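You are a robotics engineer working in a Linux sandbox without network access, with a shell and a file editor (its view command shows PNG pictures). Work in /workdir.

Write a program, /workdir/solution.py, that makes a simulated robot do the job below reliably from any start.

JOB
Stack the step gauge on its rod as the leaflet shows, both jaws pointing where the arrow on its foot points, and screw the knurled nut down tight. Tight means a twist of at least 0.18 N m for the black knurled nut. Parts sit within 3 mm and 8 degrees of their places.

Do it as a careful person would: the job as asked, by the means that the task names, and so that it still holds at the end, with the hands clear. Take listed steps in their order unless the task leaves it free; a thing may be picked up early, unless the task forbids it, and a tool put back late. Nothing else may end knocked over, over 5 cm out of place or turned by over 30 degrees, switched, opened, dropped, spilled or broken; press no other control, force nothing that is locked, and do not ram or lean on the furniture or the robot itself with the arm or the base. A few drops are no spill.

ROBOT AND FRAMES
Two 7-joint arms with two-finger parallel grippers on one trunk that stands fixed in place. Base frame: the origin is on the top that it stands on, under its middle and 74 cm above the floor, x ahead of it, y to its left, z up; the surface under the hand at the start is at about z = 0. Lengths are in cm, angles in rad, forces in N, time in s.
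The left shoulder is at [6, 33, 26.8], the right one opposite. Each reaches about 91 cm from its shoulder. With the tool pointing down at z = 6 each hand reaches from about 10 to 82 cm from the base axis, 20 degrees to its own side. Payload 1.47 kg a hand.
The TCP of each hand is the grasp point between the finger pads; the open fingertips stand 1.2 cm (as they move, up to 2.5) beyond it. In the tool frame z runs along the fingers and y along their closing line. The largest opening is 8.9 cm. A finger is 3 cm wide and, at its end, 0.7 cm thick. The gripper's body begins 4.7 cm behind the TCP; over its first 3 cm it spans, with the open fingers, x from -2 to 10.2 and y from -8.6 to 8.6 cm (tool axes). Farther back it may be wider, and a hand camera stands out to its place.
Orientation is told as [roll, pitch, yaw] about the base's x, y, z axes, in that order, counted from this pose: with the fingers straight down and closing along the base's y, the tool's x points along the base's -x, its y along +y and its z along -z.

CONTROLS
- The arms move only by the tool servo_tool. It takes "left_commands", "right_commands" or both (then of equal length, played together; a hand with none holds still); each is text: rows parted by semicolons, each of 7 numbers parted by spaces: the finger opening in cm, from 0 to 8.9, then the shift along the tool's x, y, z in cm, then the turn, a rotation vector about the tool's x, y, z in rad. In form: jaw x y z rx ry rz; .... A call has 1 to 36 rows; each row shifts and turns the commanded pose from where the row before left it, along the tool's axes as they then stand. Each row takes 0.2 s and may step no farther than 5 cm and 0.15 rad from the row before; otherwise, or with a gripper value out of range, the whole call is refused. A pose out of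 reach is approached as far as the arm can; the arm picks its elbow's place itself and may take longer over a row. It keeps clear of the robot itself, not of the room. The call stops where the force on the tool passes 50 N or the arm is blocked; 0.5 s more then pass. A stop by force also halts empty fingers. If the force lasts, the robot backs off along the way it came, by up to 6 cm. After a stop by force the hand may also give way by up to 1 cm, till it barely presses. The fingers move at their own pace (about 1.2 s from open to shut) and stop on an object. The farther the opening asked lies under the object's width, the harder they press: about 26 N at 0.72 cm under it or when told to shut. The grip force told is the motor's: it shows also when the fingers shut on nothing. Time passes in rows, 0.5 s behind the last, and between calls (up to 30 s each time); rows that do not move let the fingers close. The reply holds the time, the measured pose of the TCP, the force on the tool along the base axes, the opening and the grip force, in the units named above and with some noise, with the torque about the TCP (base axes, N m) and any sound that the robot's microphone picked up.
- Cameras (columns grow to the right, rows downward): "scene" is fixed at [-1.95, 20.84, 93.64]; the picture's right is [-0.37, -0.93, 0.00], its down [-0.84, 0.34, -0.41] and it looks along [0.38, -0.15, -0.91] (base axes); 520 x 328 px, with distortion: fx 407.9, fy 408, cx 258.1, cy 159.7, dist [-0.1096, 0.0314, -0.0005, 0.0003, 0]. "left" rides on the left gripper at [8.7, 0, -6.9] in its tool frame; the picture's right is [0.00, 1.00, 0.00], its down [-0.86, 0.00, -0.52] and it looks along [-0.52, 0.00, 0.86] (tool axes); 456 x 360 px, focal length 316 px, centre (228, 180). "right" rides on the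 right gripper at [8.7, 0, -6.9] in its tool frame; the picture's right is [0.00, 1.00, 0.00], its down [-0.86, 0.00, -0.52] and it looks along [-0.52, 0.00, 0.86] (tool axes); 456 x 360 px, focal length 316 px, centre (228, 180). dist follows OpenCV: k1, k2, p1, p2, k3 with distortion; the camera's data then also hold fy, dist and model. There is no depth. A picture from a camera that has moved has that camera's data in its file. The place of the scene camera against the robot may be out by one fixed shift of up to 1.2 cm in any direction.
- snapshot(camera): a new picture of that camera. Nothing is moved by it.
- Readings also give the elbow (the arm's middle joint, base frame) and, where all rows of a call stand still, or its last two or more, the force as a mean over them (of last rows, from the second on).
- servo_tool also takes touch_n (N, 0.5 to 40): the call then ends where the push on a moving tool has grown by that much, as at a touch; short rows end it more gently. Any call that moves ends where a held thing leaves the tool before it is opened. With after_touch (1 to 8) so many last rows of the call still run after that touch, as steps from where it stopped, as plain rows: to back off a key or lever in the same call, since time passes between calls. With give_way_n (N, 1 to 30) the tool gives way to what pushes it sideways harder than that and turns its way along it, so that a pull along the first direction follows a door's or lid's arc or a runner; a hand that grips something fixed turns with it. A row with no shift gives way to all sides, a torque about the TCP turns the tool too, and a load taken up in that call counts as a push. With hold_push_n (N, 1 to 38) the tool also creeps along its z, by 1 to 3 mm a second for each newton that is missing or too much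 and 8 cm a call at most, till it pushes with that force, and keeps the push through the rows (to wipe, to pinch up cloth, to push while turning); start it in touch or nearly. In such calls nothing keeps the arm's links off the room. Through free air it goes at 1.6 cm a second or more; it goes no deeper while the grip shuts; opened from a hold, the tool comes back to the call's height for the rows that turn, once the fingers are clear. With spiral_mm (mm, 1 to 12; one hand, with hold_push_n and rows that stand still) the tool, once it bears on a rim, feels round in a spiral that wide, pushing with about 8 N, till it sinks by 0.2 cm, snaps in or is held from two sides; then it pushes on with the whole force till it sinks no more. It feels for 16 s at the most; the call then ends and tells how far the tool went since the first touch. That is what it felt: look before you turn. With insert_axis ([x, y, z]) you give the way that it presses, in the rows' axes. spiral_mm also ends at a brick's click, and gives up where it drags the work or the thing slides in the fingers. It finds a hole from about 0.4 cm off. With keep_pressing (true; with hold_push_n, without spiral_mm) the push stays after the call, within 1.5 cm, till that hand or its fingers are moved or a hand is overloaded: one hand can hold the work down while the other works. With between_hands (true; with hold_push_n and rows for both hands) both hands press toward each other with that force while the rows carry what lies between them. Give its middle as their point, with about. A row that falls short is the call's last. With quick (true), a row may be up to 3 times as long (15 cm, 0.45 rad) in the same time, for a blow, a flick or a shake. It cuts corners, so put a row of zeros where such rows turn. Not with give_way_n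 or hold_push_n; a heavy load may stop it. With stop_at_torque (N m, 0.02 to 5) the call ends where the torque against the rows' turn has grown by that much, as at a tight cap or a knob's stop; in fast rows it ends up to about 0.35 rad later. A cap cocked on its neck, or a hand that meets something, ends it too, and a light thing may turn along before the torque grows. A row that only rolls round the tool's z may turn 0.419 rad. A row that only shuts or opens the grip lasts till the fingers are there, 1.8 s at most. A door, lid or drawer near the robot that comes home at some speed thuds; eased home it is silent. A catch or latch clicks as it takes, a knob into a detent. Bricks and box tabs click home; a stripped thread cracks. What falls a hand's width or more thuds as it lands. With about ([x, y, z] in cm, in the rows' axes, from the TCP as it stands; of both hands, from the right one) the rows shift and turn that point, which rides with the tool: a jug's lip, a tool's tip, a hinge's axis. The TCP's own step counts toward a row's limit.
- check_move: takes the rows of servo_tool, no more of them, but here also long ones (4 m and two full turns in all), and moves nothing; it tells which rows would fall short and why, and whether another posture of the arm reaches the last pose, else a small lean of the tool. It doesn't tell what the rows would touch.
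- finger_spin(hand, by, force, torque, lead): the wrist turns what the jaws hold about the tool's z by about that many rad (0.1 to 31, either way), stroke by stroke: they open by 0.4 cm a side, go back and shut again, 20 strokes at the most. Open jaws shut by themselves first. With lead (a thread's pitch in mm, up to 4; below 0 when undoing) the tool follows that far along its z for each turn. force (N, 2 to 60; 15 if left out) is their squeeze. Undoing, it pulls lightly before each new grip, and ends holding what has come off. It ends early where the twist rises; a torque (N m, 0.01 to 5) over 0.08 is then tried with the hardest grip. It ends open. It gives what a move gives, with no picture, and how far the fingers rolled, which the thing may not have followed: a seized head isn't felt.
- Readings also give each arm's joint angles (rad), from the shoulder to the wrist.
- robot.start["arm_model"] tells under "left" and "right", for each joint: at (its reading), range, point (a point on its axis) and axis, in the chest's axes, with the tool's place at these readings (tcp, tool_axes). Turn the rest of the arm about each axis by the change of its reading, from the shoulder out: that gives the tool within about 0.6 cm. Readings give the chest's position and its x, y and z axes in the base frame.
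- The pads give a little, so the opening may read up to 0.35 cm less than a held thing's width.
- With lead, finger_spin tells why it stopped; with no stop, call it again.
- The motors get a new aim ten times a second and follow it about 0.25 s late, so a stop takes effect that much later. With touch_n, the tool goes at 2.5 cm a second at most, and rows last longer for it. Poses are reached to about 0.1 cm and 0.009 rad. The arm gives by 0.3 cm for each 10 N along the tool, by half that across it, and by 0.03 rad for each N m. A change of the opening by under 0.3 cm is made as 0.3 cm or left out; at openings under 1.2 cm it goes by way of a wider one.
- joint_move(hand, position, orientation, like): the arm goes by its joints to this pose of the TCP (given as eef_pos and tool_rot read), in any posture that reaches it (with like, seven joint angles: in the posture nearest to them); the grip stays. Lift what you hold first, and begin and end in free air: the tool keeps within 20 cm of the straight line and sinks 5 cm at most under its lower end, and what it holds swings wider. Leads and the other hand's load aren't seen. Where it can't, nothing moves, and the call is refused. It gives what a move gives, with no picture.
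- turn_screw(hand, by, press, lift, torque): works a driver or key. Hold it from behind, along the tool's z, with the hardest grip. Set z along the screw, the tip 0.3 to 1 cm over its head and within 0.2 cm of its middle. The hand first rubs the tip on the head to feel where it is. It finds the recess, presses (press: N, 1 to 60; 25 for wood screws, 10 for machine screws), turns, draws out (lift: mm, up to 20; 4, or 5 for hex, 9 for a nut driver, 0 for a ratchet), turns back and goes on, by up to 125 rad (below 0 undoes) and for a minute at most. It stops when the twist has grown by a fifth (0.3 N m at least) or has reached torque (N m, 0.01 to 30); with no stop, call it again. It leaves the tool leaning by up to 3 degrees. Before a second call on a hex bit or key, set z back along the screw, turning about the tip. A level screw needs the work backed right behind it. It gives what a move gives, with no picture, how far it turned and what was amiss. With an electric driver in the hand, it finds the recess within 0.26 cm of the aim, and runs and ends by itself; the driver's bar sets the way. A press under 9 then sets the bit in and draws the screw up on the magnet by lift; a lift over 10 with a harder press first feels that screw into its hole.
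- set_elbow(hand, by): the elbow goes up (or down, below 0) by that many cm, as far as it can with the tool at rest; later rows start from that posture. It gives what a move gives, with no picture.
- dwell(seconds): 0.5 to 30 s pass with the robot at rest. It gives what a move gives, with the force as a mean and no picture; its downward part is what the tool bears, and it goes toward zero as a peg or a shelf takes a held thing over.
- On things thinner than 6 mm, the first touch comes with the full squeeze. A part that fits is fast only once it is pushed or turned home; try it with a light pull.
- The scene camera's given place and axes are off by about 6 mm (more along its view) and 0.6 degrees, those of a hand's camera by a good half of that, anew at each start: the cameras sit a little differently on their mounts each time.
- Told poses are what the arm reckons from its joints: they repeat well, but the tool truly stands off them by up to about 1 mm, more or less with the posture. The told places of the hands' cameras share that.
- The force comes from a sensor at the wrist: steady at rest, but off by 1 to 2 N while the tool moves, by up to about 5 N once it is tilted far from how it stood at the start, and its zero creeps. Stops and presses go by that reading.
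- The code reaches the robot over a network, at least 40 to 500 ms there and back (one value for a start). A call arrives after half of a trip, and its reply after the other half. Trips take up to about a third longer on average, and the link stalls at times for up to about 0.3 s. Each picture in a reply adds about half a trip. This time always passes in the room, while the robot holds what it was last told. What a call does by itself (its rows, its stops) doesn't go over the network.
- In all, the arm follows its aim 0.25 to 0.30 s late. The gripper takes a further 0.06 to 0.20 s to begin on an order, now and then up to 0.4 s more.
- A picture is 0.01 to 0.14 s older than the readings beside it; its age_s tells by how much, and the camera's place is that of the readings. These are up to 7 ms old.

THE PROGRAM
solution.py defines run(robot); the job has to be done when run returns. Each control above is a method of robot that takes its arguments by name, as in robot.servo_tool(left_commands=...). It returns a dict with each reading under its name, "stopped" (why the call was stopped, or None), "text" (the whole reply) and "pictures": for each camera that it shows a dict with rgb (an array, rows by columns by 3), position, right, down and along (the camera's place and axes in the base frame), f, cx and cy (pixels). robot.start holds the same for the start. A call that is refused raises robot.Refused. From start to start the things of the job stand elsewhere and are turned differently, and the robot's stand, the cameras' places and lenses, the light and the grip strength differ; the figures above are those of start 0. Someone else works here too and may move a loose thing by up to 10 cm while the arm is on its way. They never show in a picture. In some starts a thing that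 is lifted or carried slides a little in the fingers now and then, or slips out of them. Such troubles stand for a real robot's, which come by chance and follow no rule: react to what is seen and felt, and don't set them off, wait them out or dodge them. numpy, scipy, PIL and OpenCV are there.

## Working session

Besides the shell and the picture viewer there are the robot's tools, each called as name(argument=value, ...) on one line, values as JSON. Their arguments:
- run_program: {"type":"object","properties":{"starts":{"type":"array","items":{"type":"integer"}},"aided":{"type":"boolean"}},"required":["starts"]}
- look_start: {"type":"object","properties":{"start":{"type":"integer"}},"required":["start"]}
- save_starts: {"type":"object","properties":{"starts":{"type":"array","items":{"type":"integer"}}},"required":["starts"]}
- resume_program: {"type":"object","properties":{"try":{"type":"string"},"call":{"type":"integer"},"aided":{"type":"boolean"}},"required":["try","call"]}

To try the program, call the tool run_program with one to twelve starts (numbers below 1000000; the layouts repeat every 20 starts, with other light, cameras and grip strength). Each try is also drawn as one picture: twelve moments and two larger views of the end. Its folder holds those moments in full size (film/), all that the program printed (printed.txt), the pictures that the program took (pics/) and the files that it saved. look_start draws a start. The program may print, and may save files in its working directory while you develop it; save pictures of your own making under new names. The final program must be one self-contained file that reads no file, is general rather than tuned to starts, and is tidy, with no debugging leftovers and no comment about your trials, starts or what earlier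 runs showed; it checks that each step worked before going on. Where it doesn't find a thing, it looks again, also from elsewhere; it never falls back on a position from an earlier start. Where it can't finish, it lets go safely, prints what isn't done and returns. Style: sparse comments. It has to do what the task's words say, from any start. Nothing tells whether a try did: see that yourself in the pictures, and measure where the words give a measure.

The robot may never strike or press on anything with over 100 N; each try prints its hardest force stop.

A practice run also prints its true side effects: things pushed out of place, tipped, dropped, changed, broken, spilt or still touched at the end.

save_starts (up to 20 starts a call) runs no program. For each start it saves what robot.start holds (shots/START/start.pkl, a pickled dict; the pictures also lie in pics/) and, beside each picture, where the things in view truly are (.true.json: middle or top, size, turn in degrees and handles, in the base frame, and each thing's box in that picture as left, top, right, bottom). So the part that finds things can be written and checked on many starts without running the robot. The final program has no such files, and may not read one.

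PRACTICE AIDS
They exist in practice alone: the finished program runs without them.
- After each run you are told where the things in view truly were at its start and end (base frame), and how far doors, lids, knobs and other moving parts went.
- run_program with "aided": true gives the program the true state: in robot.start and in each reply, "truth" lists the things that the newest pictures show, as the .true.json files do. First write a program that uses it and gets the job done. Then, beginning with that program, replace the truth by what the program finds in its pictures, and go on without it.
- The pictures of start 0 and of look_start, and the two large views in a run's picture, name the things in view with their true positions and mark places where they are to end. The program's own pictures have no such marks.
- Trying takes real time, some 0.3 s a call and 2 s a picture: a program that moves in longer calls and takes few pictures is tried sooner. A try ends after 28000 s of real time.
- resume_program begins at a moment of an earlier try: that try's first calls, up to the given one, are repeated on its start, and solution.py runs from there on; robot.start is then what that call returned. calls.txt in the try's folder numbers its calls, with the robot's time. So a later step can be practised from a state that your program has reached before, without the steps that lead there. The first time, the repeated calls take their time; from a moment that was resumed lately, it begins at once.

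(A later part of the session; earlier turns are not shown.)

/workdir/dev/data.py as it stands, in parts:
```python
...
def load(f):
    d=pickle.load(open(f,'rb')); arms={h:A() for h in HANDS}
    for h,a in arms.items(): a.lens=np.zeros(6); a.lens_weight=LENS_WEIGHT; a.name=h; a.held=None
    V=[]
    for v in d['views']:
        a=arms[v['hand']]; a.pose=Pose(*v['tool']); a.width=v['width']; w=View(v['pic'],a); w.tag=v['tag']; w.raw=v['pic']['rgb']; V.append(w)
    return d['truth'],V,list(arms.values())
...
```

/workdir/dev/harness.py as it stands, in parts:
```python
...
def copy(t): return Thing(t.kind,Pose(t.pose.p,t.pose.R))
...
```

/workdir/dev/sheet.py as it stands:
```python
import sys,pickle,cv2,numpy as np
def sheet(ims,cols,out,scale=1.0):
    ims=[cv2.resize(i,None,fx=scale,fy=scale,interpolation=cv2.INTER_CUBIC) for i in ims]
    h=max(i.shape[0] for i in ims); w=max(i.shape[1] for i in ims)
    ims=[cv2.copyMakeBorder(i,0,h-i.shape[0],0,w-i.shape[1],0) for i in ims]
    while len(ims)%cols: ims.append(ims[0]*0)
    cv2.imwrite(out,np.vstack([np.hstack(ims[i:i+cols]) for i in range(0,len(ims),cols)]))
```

View /workdir/v/a.png

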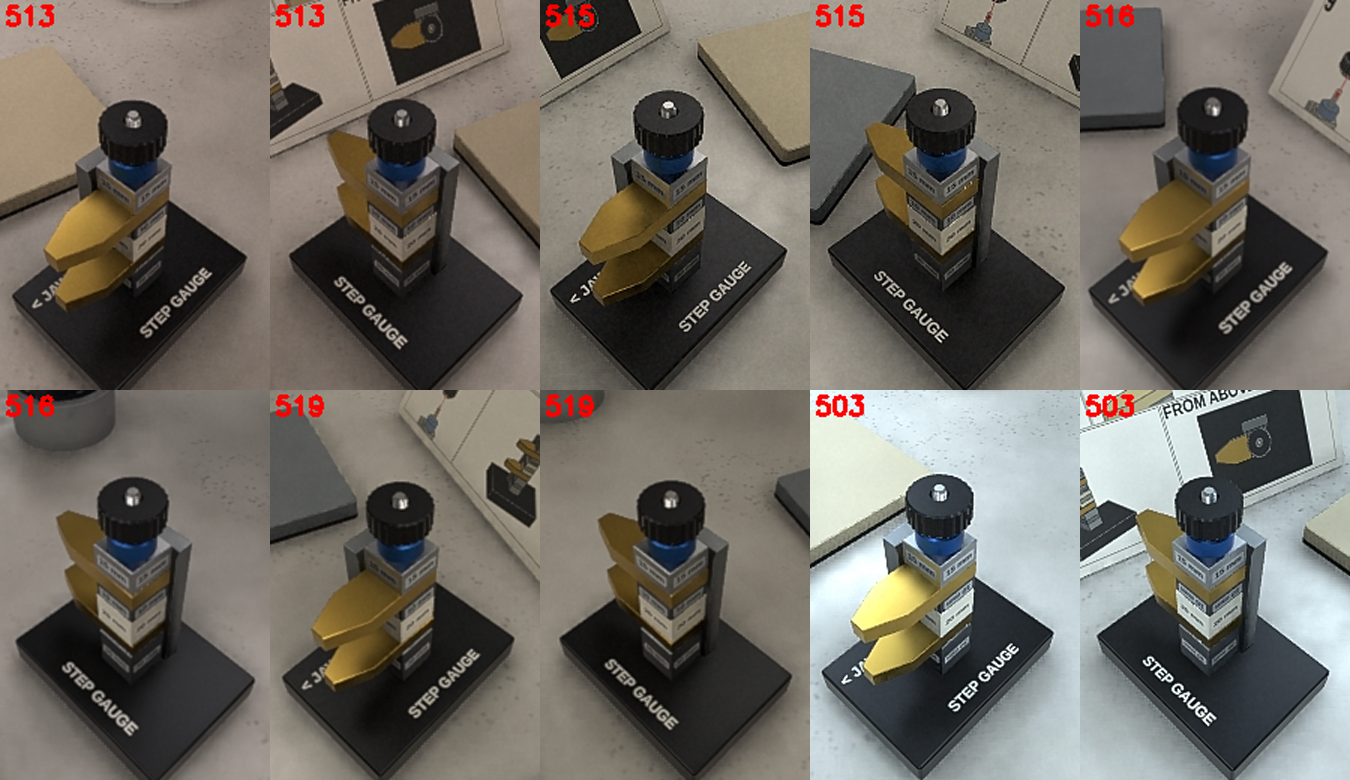

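run_program(starts=[600,601,604,605,606,609,610,611,628,627,612,614], aided=false)

```text
start 600: the program ran to its end; ended at 929 s after 507 calls; force stops 0; side effects: none; picture: runs/034_start600/film.png
truly, at the start (base frame, cm): step gauge foot middle [34.2, 10.4, 7.3], turned -112.0 degrees; tall steel stacking block middle [42.8, 42.4, 1.2], turned -14.0 degrees; measuring jaw middle [42.2, -16.3, 0.5], turned 94.0 degrees; white ceramic stacking block middle [33.7, 36.4, 2.8], turned -25.0 degrees; grey carbide stacking block middle [43.6, 25.3, 2.3], turned 70.0 degrees; measuring jaw middle [26.8, -10.4, 2.3], turned -85.0 degrees; short steel stacking block middle [39.5, 32.5, 2.6], turned -138.0 degrees; blue thrust collar middle [31.5, -7.3, 2.3], turned 97.0 degrees; black knurled nut middle [33.0, -19.4, 2.6], turned -156.0 degrees; grey step gauge board middle [37.2, 30.3, 0.9], turned -77.0 degrees; beige step gauge board middle [31.5, -12.5, 0.9], turned -85.0 degrees; step gauge leaflet middle [59.0, 9.9, 13.3], turned -88.0 degrees
truly, at the end (base frame, cm): step gauge foot middle [34.2, 10.4, 7.3], turned -112.0 degrees; tall steel stacking block middle [34.2, 10.4, 3.7], turned -112.0 degrees; measuring jaw middle [34.9, 12.2, 9.7], turned -111.0 degrees; white ceramic stacking block middle [34.2, 10.4, 7.2], turned 69.0 degrees; grey carbide stacking block middle [34.1, 10.4, 8.7], turned -22.0 degrees; measuring jaw middle [34.9, 12.2, 5.7], turned -112.0 degrees; short steel stacking block middle [34.1, 10.3, 10.9], turned 68.0 degrees; blue thrust collar middle [34.2, 10.4, 12.2], turned 42.0 degrees; black knurled nut middle [34.2, 10.4, 13.5], turned 146.0 degrees; yellow polishing cloth middle [10.1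, -63.3, 1.9], its own corners [[4.5, -63.5, 0.1], [10.0, -71.5, 0.1], [15.1, -71.2, 0.5], [9.0, -49.4, 0.1]], 27% lying open

start 601: the program ran to its end; ended at 1012 s after 602 calls; force stops 0; side effects: none; picture: runs/034_start601/film.png
truly, at the start (base frame, cm): step gauge foot middle [26.7, 11.4, 7.3], turned 179.0 degrees; tall steel stacking block middle [28.4, 31.4, 3.3], turned -44.0 degrees; measuring jaw middle [35.1, -4.9, 2.3], turned 71.0 degrees; white ceramic stacking block middle [24.7, 37.9, 1.2], turned -162.0 degrees; grey carbide stacking block middle [31.9, 25.5, 2.3], turned 68.0 degrees; measuring jaw middle [26.6, -0.8, 2.3], turned -32.0 degrees; short steel stacking block middle [24.2, 24.1, 2.6], turned -170.0 degrees; blue thrust collar middle [22.2, -15.6, 1.2], turned -9.0 degrees; black knurled nut middle [17.1, -5.7, 1.4], turned -104.0 degrees; step gauge leaflet middle [51.6, 3.0, 13.3], turned -82.0 degrees; beige step gauge board middle [26.6, -7.5, 0.9], turned -105.0 degrees; grey step gauge board middle [23.6, 27.4, 0.9], turned -80.0 degrees
truly, at the end (base frame, cm): step gauge foot middle [26.7, 11.4, 7.3], turned 179.0 degrees; tall steel stacking block middle [26.7, 11.5, 3.7], turned 88.0 degrees; measuring jaw middle [28.7, 11.4, 9.7], turned 178.0 degrees; white ceramic stacking block middle [26.7, 11.4, 7.2], turned -91.0 degrees; grey carbide stacking block middle [26.7, 11.4, 8.7], turned 179.0 degrees; measuring jaw middle [28.7, 11.4, 5.7], turned 179.0 degrees; short steel stacking block middle [26.7, 11.5, 10.9], turned 89.0 degrees; blue thrust collar middle [26.7, 11.4, 12.2], turned 141.0 degrees; black knurled nut middle [26.7, 11.4, 13.5], turned -109.0 degrees;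 yellow polishing cloth middle [5.0, -63.3, 1.9], its own corners [[-0.5, -63.5, 0.1], [5.0, -71.5, 0.1], [10.1, -71.2, 0.5], [3.9, -49.4, 0.1]], 27% lying open

start 604: the program ran to its end; ended at 1155 s after 618 calls; force stops 0; side effects: none; picture: runs/034_start604/film.png
truly, at the start (base frame, cm): step gauge foot middle [23.5, 9.0, 7.3], turned -82.0 degrees; tall steel stacking block middle [28.9, 41.2, 1.2], turned -158.0 degrees; measuring jaw middle [34.5, -0.9, 2.3], turned -6.0 degrees; white ceramic stacking block middle [26.7, 18.9, 2.8], turned -24.0 degrees; grey carbide stacking block middle [31.2, 17.8, 0.5], turned 102.0 degrees; measuring jaw middle [39.8, -16.9, 1.8], turned 156.0 degrees; short steel stacking block middle [23.6, 31.9, 2.5], turned 79.0 degrees; blue thrust collar middle [21.0, -1.9, 1.1], turned -117.0 degrees; black knurled nut middle [27.5, -15.0, 2.6], turned -109.0 degrees; step gauge leaflet middle [55.4, 10.7, 13.3], turned -90.0 degrees; beige step gauge board middle [30.5, -8.7, 0.9], turned -90.0 degrees; grey step gauge board middle [30.9, 29.0, 0.9], turned -67.0 degrees
truly, at the end (base frame, cm): step gauge foot middle [23.5, 9.0, 7.3], turned -82.0 degrees; tall steel stacking block middle [23.5, 9.0, 3.7], turned 8.0 degrees; measuring jaw middle [23.3, 11.0, 5.7], turned -82.0 degrees; white ceramic stacking block middle [23.5, 9.0, 7.2], turned -172.0 degrees; grey carbide stacking block middle [23.5, 9.0, 8.7], turned 8.0 degrees; measuring jaw middle [23.3, 11.0, 9.7], turned -82.0 degrees; short steel stacking block middle [23.6, 9.0, 10.9], turned 98.0 degrees; blue thrust collar middle [23.6, 9.0, 12.2], turned 59.0 degrees; black knurled nut middle [23.5, 9.0, 13.5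], turned 159.0 degrees; yellow polishing cloth middle [5.0, -63.3, 1.9], its own corners [[-0.5, -63.5, 0.1], [5.0, -71.5, 0.1], [10.1, -71.2, 0.5], [3.9, -49.4, 0.1]], 27% lying open

start 605: the program ran to its end; ended at 882 s after 527 calls; force stops 0; side effects: none; picture: runs/034_start605/film.png
truly, at the start (base frame, cm): step gauge foot middle [26.1, 4.4, 7.3], turned 124.0 degrees; tall steel stacking block middle [27.1, 26.3, 3.3], turned -26.0 degrees; measuring jaw middle [34.2, -26.6, 2.3], turned 70.0 degrees; white ceramic stacking block middle [25.8, 31.3, 2.8], turned 155.0 degrees; grey carbide stacking block middle [33.8, 28.1, 2.3], turned -8.0 degrees; measuring jaw middle [28.7, -11.5, 2.3], turned 146.0 degrees; short steel stacking block middle [39.4, 32.5, 2.6], turned 31.0 degrees; blue thrust collar middle [24.7, -22.3, 1.1], turned 86.0 degrees; black knurled nut middle [40.9, -25.1, 2.6], turned -57.0 degrees; step gauge leaflet middle [59.2, 7.9, 13.3], turned -94.0 degrees; beige step gauge board middle [35.1, -18.7, 0.9], turned -102.0 degrees; grey step gauge board middle [32.2, 26.6, 0.9], turned -84.0 degrees
truly, at the end (base frame, cm): step gauge foot middle [26.0, 4.3, 7.3], turned 124.0 degrees; tall steel stacking block middle [26.0, 4.3, 3.7], turned 34.0 degrees; measuring jaw middle [27.1, 2.7, 9.7], turned 124.0 degrees; white ceramic stacking block middle [26.0, 4.3, 7.2], turned -146.0 degrees; grey carbide stacking block middle [26.1, 4.3, 8.7], turned 34.0 degrees; measuring jaw middle [27.2, 2.7, 5.7], turned 124.0 degrees; short steel stacking block middle [26.0, 4.4, 10.9], turned -56.0 degrees; blue thrust collar middle [26.0, 4.3, 12.2], turned 36.0 degrees; black knurled nut middle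 [26.0, 4.3, 13.5], turned 144.0 degrees; yellow polishing cloth middle [10.0, -68.3, 1.9], its own corners [[4.5, -68.5, 0.1], [10.0, -76.5, 0.1], [15.1, -76.2, 0.5], [8.9, -54.4, 0.1]], 27% lying open

start 606: the program ran to its end; ended at 939 s after 519 calls; force stops 0; side effects: none; picture: runs/034_start606/film.png
truly, at the start (base frame, cm): step gauge foot middle [31.6, 7.2, 7.3], turned 25.0 degrees; tall steel stacking block middle [30.9, 23.0, 3.3], turned -165.0 degrees; measuring jaw middle [38.1, -8.1, 2.3], turned 148.0 degrees; white ceramic stacking block middle [18.7, 36.2, 1.2], turned 99.0 degrees; grey carbide stacking block middle [29.5, 28.8, 2.3], turned -23.0 degrees; measuring jaw middle [47.0, -7.8, 0.5], turned -94.0 degrees; short steel stacking block middle [36.6, 28.9, 2.6], turned 72.0 degrees; blue thrust collar middle [43.9, -17.8, 2.3], turned -83.0 degrees; black knurled nut middle [28.4, -20.0, 2.6], turned 75.0 degrees; step gauge leaflet middle [51.7, 19.3, 13.3], turned -93.0 degrees; beige step gauge board middle [36.0, -11.9, 0.9], turned -90.0 degrees; grey step gauge board middle [29.3, 30.3, 0.9], turned -86.0 degrees
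truly, at the end (base frame, cm): step gauge foot middle [31.6, 7.2, 7.3], turned 25.0 degrees; tall steel stacking block middle [31.6, 7.2, 3.7], turned -155.0 degrees; measuring jaw middle [29.8, 6.4, 5.7], turned 25.0 degrees; white ceramic stacking block middle [31.6, 7.2, 7.2], turned -155.0 degrees; grey carbide stacking block middle [31.6, 7.3, 8.7], turned 115.0 degrees; measuring jaw middle [29.8, 6.4, 9.7], turned 25.0 degrees; short steel stacking block middle [31.6, 7.2, 10.9], turned 115.0 degrees; blue thrust collar middle [31.6, 7.2, 12.2], turned -64.0 degrees; black knurled nut middle [31.6, 7.2, 13.5], turned 124.0 degrees; yellow polishing cloth middle [10.0, -63.3, 1.9], its own corners [[4.5, -63.5, 0.1], [10.0, -71.5, 0.1], [15.1, -71.2, 0.5], [8.9, -49.4, 0.1]], 27% lying open

start 609: the program ran to its end; ended at 1072 s after 619 calls; force stops 0; side effects: none; picture: runs/034_start609/film.png
truly, at the start (base frame, cm): step gauge foot middle [30.3, 9.1, 7.3], turned -97.0 degrees; tall steel stacking block middle [39.8, 30.2, 1.2], turned 7.0 degrees; measuring jaw middle [40.2, -16.3, 2.3], turned 74.0 degrees; white ceramic stacking block middle [26.5, 20.6, 2.8], turned 35.0 degrees; grey carbide stacking block middle [33.1, 26.4, 2.3], turned -66.0 degrees; measuring jaw middle [35.9, -9.1, 2.3], turned -87.0 degrees; short steel stacking block middle [35.6, 19.1, 2.6], turned 143.0 degrees; blue thrust collar middle [24.4, -10.5, 1.1], turned 79.0 degrees; black knurled nut middle [28.2, -1.4, 1.4], turned 167.0 degrees; grey step gauge board middle [30.0, 26.6, 0.9], turned -86.0 degrees; beige step gauge board middle [32.8, -12.1, 0.9], turned -98.0 degrees; step gauge leaflet middle [56.3, 5.8, 13.3],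 turned -95.0 degrees
truly, at the end (base frame, cm): step gauge foot middle [30.3, 9.1, 7.3], turned -97.0 degrees; tall steel stacking block middle [30.3, 9.1, 3.7], turned 173.0 degrees; measuring jaw middle [30.5, 11.0, 9.7], turned -97.0 degrees; white ceramic stacking block middle [30.3, 9.1, 7.2], turned 173.0 degrees; grey carbide stacking block middle [30.3, 9.0, 8.7], turned -97.0 degrees; measuring jaw middle [30.6, 11.0, 5.7], turned -97.0 degrees; short steel stacking block middle [30.3, 9.0, 10.9], turned 84.0 degrees; blue thrust collar middle [30.3, 9.0, 12.2], turned 177.0 degrees; black knurled nut middle [30.3, 9.1, 13.5], turned -12.0 degrees; yellow polishing cloth middle [10.1, -63.3, 1.9], its own corners [[4.5, -63.5, 0.1], [10.0, -71.5, 0.1], [15.1, -71.2, 0.5], [9.0, -49.4, 0.1]], 27% lying open

start 610: the program ran to its end; ended at 1306 s after 645 calls; force stops 0; side effects: none; picture: runs/034_start610/film.png
truly, at the start (base frame, cm): step gauge foot middle [35.0, 9.7, 7.3], turned -162.0 degrees; tall steel stacking block middle [33.2, 32.6, 3.3], turned -30.0 degrees; measuring jaw middle [41.8, -14.2, 1.8], turned 116.0 degrees; white ceramic stacking block middle [24.0, 39.0, 1.2], turned -18.0 degrees; grey carbide stacking block middle [20.5, 29.6, 1.2], turned -96.0 degrees; measuring jaw middle [31.1, -7.8, 2.3], turned -162.0 degrees; short steel stacking block middle [40.1, 32.9, 1.2], turned 16.0 degrees; blue thrust collar middle [29.9, -21.1, 2.3], turned -73.0 degrees; black knurled nut middle [22.8, -19.9, 1.4], turned 159.0 degrees; step gauge leaflet middle [56.8, 1.9, 13.3], turned -93.0 degrees; beige step gauge board middle [32.3, -13.9, 0.9], turned -111.0 degrees; grey step gauge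 board middle [29.0, 27.6, 0.9], turned -97.0 degrees
truly, at the end (base frame, cm): step gauge foot middle [35.0, 9.8, 7.3], turned -162.0 degrees; tall steel stacking block middle [35.1, 9.8, 3.7], turned 18.0 degrees; measuring jaw middle [36.9, 10.4, 9.7], turned -162.0 degrees; white ceramic stacking block middle [35.0, 9.8, 7.2], turned -163.0 degrees; grey carbide stacking block middle [35.0, 9.8, 8.7], turned -162.0 degrees; measuring jaw middle [36.9, 10.3, 5.7], turned -162.0 degrees; short steel stacking block middle [35.0, 9.7, 10.9], turned -162.0 degrees; blue thrust collar middle [35.0, 9.7, 12.2], turned 145.0 degrees; black knurled nut middle [35.0, 9.8, 13.5], turned 99.0 degrees; yellow polishing cloth middle [10.0, -63.3, 1.9], its own corners [[4.5, -63.5, 0.1], [10.0, -71.5, 0.1], [15.1, -71.2, 0.5], [8.9, -49.4, 0.1]], 27% lying open

start 611: the program ran to its end; ended at 982 s after 560 calls; force stops 0; side effects: none; picture: runs/034_start611/film.png
truly, at the start (base frame, cm): step gauge foot middle [25.3, 2.9, 7.3], turned -105.0 degrees; tall steel stacking block middle [17.3, 30.3, 1.2], turned 100.0 degrees; measuring jaw middle [31.7, -14.4, 2.3], turned 12.0 degrees; white ceramic stacking block middle [33.7, 37.6, 1.2], turned -8.0 degrees; grey carbide stacking block middle [33.6, 30.2, 2.3], turned 38.0 degrees; measuring jaw middle [21.6, -18.9, 2.3], turned -179.0 degrees; short steel stacking block middle [23.7, 25.0, 2.5], turned 108.0 degrees; blue thrust collar middle [31.9, -21.4, 2.3], turned 106.0 degrees; black knurled nut middle [22.3, -28.9, 1.2], turned 171.0 degrees; step gauge leaflet middle [52.9, 2.1, 13.3], turned -92.0 degrees; grey step gauge board middle [29.6, 26.2, 0.9], turned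 -79.0 degrees; beige step gauge board middle [29.3, -18.5, 0.9], turned -80.0 degrees
truly, at the end (base frame, cm): step gauge foot middle [25.3, 2.9, 7.3], turned -105.0 degrees; tall steel stacking block middle [25.2, 2.9, 3.7], turned 75.0 degrees; measuring jaw middle [25.8, 4.8, 9.7], turned -105.0 degrees; white ceramic stacking block middle [25.3, 2.9, 7.2], turned 164.0 degrees; grey carbide stacking block middle [25.2, 2.9, 8.7], turned 74.0 degrees; measuring jaw middle [25.8, 4.8, 5.7], turned -106.0 degrees; short steel stacking block middle [25.3, 2.9, 10.9], turned 164.0 degrees; blue thrust collar middle [25.2, 2.9, 12.2], turned -59.0 degrees; black knurled nut middle [25.3, 2.9, 13.5], turned 152.0 degrees; yellow polishing cloth middle [5.0, -68.3, 1.9], its own corners [[-0.5, -68.5, 0.1], [5.0, -76.5, 0.1], [10.1, -76.2, 0.5], [3.9, -54.4, 0.1]], 27% lying open

start 628: the program ran to its end; ended at 1089 s after 593 calls; force stops 0; side effects: none; picture: runs/034_start628/film.png
truly, at the start (base frame, cm): step gauge foot middle [29.4, 2.1, 7.3], turned -132.0 degrees; tall steel stacking block middle [29.7, 28.2, 3.3], turned 13.0 degrees; measuring jaw middle [30.3, -24.1, 2.3], turned -144.0 degrees; grey carbide stacking block middle [32.0, 34.4, 2.3], turned -57.0 degrees; measuring jaw middle [19.7, -19.1, 1.9], turned 173.0 degrees; short steel stacking block middle [39.6, 23.6, 1.2], turned 62.0 degrees; blue thrust collar middle [29.3, -14.2, 2.3], turned 33.0 degrees; black knurled nut middle [19.0, -25.3, 1.3], turned 87.0 degrees; step gauge leaflet middle [52.1, -3.9, 13.3], turned -97.0 degrees; grey step gauge board middle [29.0, 26.7, 0.9], turned -77.0 degrees; beige step gauge board middle [28.8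, -17.9, 0.9], turned -94.0 degrees
truly, at the end (base frame, cm): step gauge foot middle [29.4, 2.1, 7.3], turned -132.0 degrees; tall steel stacking block middle [29.4, 2.1, 3.7], turned -132.0 degrees; measuring jaw middle [30.7, 3.6, 5.7], turned -132.0 degrees; white ceramic stacking block middle [29.4, 2.2, 7.2], turned -43.0 degrees; grey carbide stacking block middle [29.4, 2.2, 8.7], turned -43.0 degrees; measuring jaw middle [30.7, 3.6, 9.7], turned -133.0 degrees; short steel stacking block middle [29.4, 2.1, 10.9], turned 47.0 degrees; blue thrust collar middle [29.4, 2.1, 12.2], turned 40.0 degrees; black knurled nut middle [29.4, 2.1, 13.5], turned -121.0 degrees; yellow polishing cloth middle [5.0, -68.3, 1.9], its own corners [[-0.5, -68.5, 0.1], [5.0, -76.5, 0.1], [10.1, -76.2, 0.5], [3.9, -54.4, 0.1]], 27% lying open
truly, parts that move: lot scanner power button slides from 0 (shut) to 3 (open) mm: -0 at the start, -0 to -0 on the way, -0 at the end

start 627: the program ran to its end; ended at 1231 s after 657 calls; force stops 0; side effects: none; picture: runs/034_start627/film.png
truly, at the start (base frame, cm): step gauge foot middle [21.2, 2.8, 7.3], turned -111.0 degrees; tall steel stacking block middle [29.0, 29.5, 3.3], turned -167.0 degrees; measuring jaw middle [36.4, -22.5, 1.5], turned 110.0 degrees; white ceramic stacking block middle [20.4, 29.7, 2.8], turned -51.0 degrees; grey carbide stacking block middle [27.0, 16.0, 1.2], turned -111.0 degrees; measuring jaw middle [24.2, -24.4, 0.5], turned -175.0 degrees; short steel stacking block middle [38.4, 27.6, 0.8], turned 113.0 degrees; blue thrust collar middle [27.0, -13.8, 2.3], turned 116.0 degrees; black knurled nut middle [32.7, -11.3, 2.6], turned -101.0 degrees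; step gauge leaflet middle [50.1, 10.2, 13.3], turned -89.0 degrees; grey step gauge board middle [27.4, 25.1, 0.9], turned -87.0 degrees; beige step gauge board middle [26.8, -15.0, 0.9], turned -86.0 degrees
truly, at the end (base frame, cm): step gauge foot middle [21.2, 2.8, 7.3], turned -111.0 degrees; tall steel stacking block middle [21.3, 2.9, 3.7], turned 69.0 degrees; measuring jaw middle [22.0, 4.7, 9.7], turned -112.0 degrees; white ceramic stacking block middle [21.3, 2.8, 7.2], turned 159.0 degrees; grey carbide stacking block middle [21.3, 2.9, 8.7], turned 158.0 degrees; measuring jaw middle [22.0, 4.7, 5.7], turned -111.0 degrees; short steel stacking block middle [21.3, 2.9, 10.9], turned -111.0 degrees; blue thrust collar middle [21.2, 2.8, 12.2], turned 10.0 degrees; black knurled nut middle [21.2, 2.8, 13.5], turned -149.0 degrees; yellow polishing cloth middle [5.0, -68.3, 1.9], its own corners [[-0.5, -68.5, 0.1], [5.0, -76.5, 0.1], [10.1, -76.2, 0.5], [3.9, -54.4, 0.1]], 27% lying open

start 612: the program ran to its end; ended at 897 s after 514 calls; force stops 0; side effects: none; picture: runs/034_start612/film.png
truly, at the start (base frame, cm): step gauge foot middle [27.1, -7.1, 7.3], turned 173.0 degrees; tall steel stacking block middle [19.5, 15.8, 3.3], turned 166.0 degrees; measuring jaw middle [32.7, -17.1, 2.3], turned -124.0 degrees; white ceramic stacking block middle [30.6, 4.5, 1.0], turned -177.0 degrees; grey carbide stacking block middle [34.9, 9.0, 1.3], turned 21.0 degrees; measuring jaw middle [24.9, -24.6, 2.3], turned -107.0 degrees; short steel stacking block middle [35.0, 19.6, 1.2], turned 116.0 degrees; blue thrust collar middle [31.2, -33.6, 1.1], turned -171.0 degrees; black knurled nut middle [35.6,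 -23.1, 2.6], turned 42.0 degrees; step gauge leaflet middle [53.8, -16.6, 13.3], turned -91.0 degrees; beige step gauge board middle [31.5, -24.8, 0.9], turned -80.0 degrees; grey step gauge board middle [25.6, 16.8, 0.9], turned -82.0 degrees
truly, at the end (base frame, cm): step gauge foot middle [27.1, -7.1, 7.3], turned 173.0 degrees; tall steel stacking block middle [27.1, -7.1, 3.7], turned -97.0 degrees; measuring jaw middle [29.0, -7.4, 5.7], turned 173.0 degrees; white ceramic stacking block middle [27.1, -7.2, 7.2], turned 83.0 degrees; grey carbide stacking block middle [27.1, -7.1, 8.7], turned -7.0 degrees; measuring jaw middle [29.0, -7.3, 9.7], turned 174.0 degrees; short steel stacking block middle [27.1, -7.2, 10.9], turned -7.0 degrees; blue thrust collar middle [27.1, -7.2, 12.2], turned 136.0 degrees; black knurled nut middle [27.1, -7.1, 13.5], turned 131.0 degrees; yellow polishing cloth middle [5.0, -78.3, 1.9], its own corners [[-0.5, -78.5, 0.1], [5.0, -86.5, 0.1], [10.1, -86.2, 0.5], [3.9, -64.4, 0.1]], 27% lying open

start 614: the program ran to its end; ended at 1201 s after 643 calls; force stops 0; side effects: none; picture: runs/034_start614/film.png
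truly, at the start (base frame, cm): step gauge foot middle [23.6, -12.5, 7.3], turned 6.0 degrees; tall steel stacking block middle [29.0, 12.1, 3.3], turned -43.0 degrees; measuring jaw middle [31.7, -24.3, 2.1], turned 14.0 degrees; white ceramic stacking block middle [20.6, -4.0, 1.2], turned -26.0 degrees; grey carbide stacking block middle [23.5, 7.5, 2.3], turned -167.0 degrees; measuring jaw middle [19.3, -26.2, 2.3], turned -15.0 degrees; short steel stacking block middle [15.2, 0.0, 1.2], turned 168.0 degrees; blue thrust collar middle [22.7, -35.8, 2.3], turned 19.0 degrees; black knurled nut middle [18.4, -37.0, 2.6], turned -65.0 degrees; step gauge leaflet middle [47.9, -10.6, 13.3], turned -87.0 degrees; beige step gauge board middle [24.5, -29.9, 0.9], turned -74.0 degrees; grey step gauge board middle [23.8, 6.4, 0.9], turned -120.0 degrees
truly, at the end (base frame, cm): step gauge foot middle [23.6, -12.5, 7.3], turned 6.0 degrees; measuring jaw middle [21.7, -12.7, 9.7], turned 6.0 degrees; measuring jaw middle [21.7, -12.7, 5.7], turned 6.0 degrees; short steel stacking block middle [23.6, -12.5, 10.9], turned -174.0 degrees; black knurled nut middle [23.6, -12.5, 13.5], turned 177.0 degrees
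```

```bash
cd /workdir && wc -c runs/034_*/printed.txt | tail -1; cat > dev/resurv.py <<'E'
import cv2,sys,glob,json,numpy as np
sys.path.insert(0,'/workdir/dev')
from sheet import sheet
ims=[]
for d in sorted(glob.glob('/workdir/runs/03[34]_*')):
    fs=[f for f in sorted(glob.glob(d+'/pics/*.png'),key=lambda f:int(f.split('/')[-1].split('_')[0])) if '/000_' not in f]
    calls=[l.split() for l in open(d+'/calls.txt')]; snaps=[i for i,c in enumerate(calls) if c[-1]=='snapshot']
    assert len(snaps)==len(fs)
    z=[json.load(open(f[:-3]+'json'))['position'][2] for f in fs]
    for i in range(1,len(fs)):
        if z[i]>45 and z[i-1]<45:
            seq=''.join(c[-1][0] for c in calls[snaps[i-1]+1:snaps[i]])
            print(len(ims),d[-3:],'t',calls[snaps[i-1]][1],'z %.0f'%z[i-1],seq)
            ims.append(cv2.putText(cv2.resize(cv2.imread(fs[i-1]),None,fx=.5,fy=.5,interpolation=cv2.INTER_AREA),'%d: %s'%(len(ims),d[-3:]),(3,16),0,.55,(0,0,255),2))
fs=sorted(glob.glob('/workdir/runs/034_start614/pics/*.png'),key=lambda f:int(f.split('/')[-1].split('_')[0]))
for f in fs[-2:]: ims.append(cv2.putText(cv2.imread(f)[::-1,::-1][90:270,114:342].copy(),'end 614',(3,16),0,.55,(0,0,255),2))
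sheet(ims,6,'/workdir/v/a.png',1.0)
E
python3 dev/resurv.py; cmp solution.py runs/034_start614/solution.py && echo same
```

```text
0 total
0 503 t 322.4 z 20 ssjjj
1 507 t 522.3 z 16 ssssssssjjj
2 508 t 230.3 z 17 sssssssjjjjj
3 513 t 114.6 z 17 sssjjjj
4 514 t 212.9 z 14 sssssssjjj
5 515 t 376.0 z 20 jjssjjj
6 515 t 489.5 z 16 ssssssssjjj
7 515 t 852.2 z 17 jssjjj
8 604 t 169.5 z 19 sssjjj
9 609 t 349.5 z 17 sssjjj
10 610 t 203.6 z 16 sssjjj
11 627 t 529.3 z 10 ssssjjj
12 627 t 705.4 z 16 ssssssssjjj
same
```

View /workdir/v/a.png

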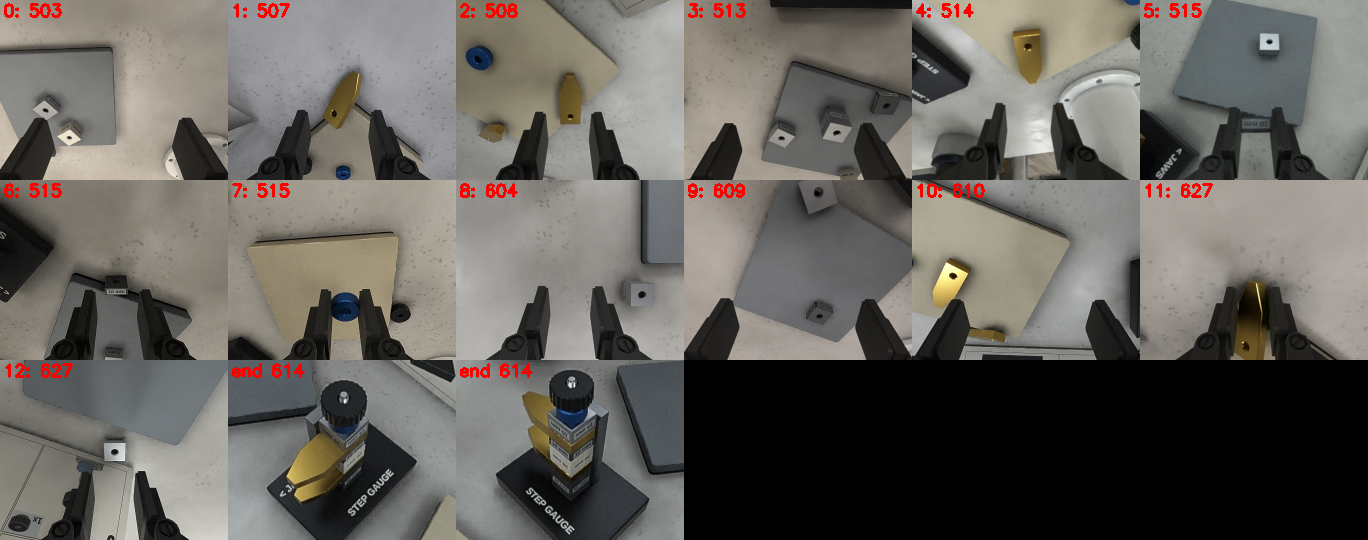

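```bash
cd /workdir && grep -nE "open\(|_log|_cmp|truth|#D|pickle|print\(|import " solution.py; grep -n "#" solution.py | cut -c1-150
```

```text
2:import contextlib
3:import itertools
5:import cv2
6:import numpy as np
7:from scipy import ndimage, sparse
8:from scipy.linalg import block_diag
9:from scipy.optimize import linear_sum_assignment
10:from scipy.sparse import csgraph
11:from scipy.spatial.transform import Rotation
1941:        print("Not done:", trouble, *(["- still to be stacked:", ", ".join(left)] if left else []))
132:# Shapes. An edge row holds: point, tangent, the normals of both faces, outline-only flag, length it stands for.
223:# The foot's origin lies under the rod, its fence stands toward +y and its arrow points along -x.
286:# Pictures
505:# Finding things
760:# The robot
1134:# Choosing grips. A grip is the pose of the tool in the part's frame.
1407:# The job
1413:TORQUES = 7 * [0.27] + 7 * [0.22]  # a weak grip may slip short of the first
```

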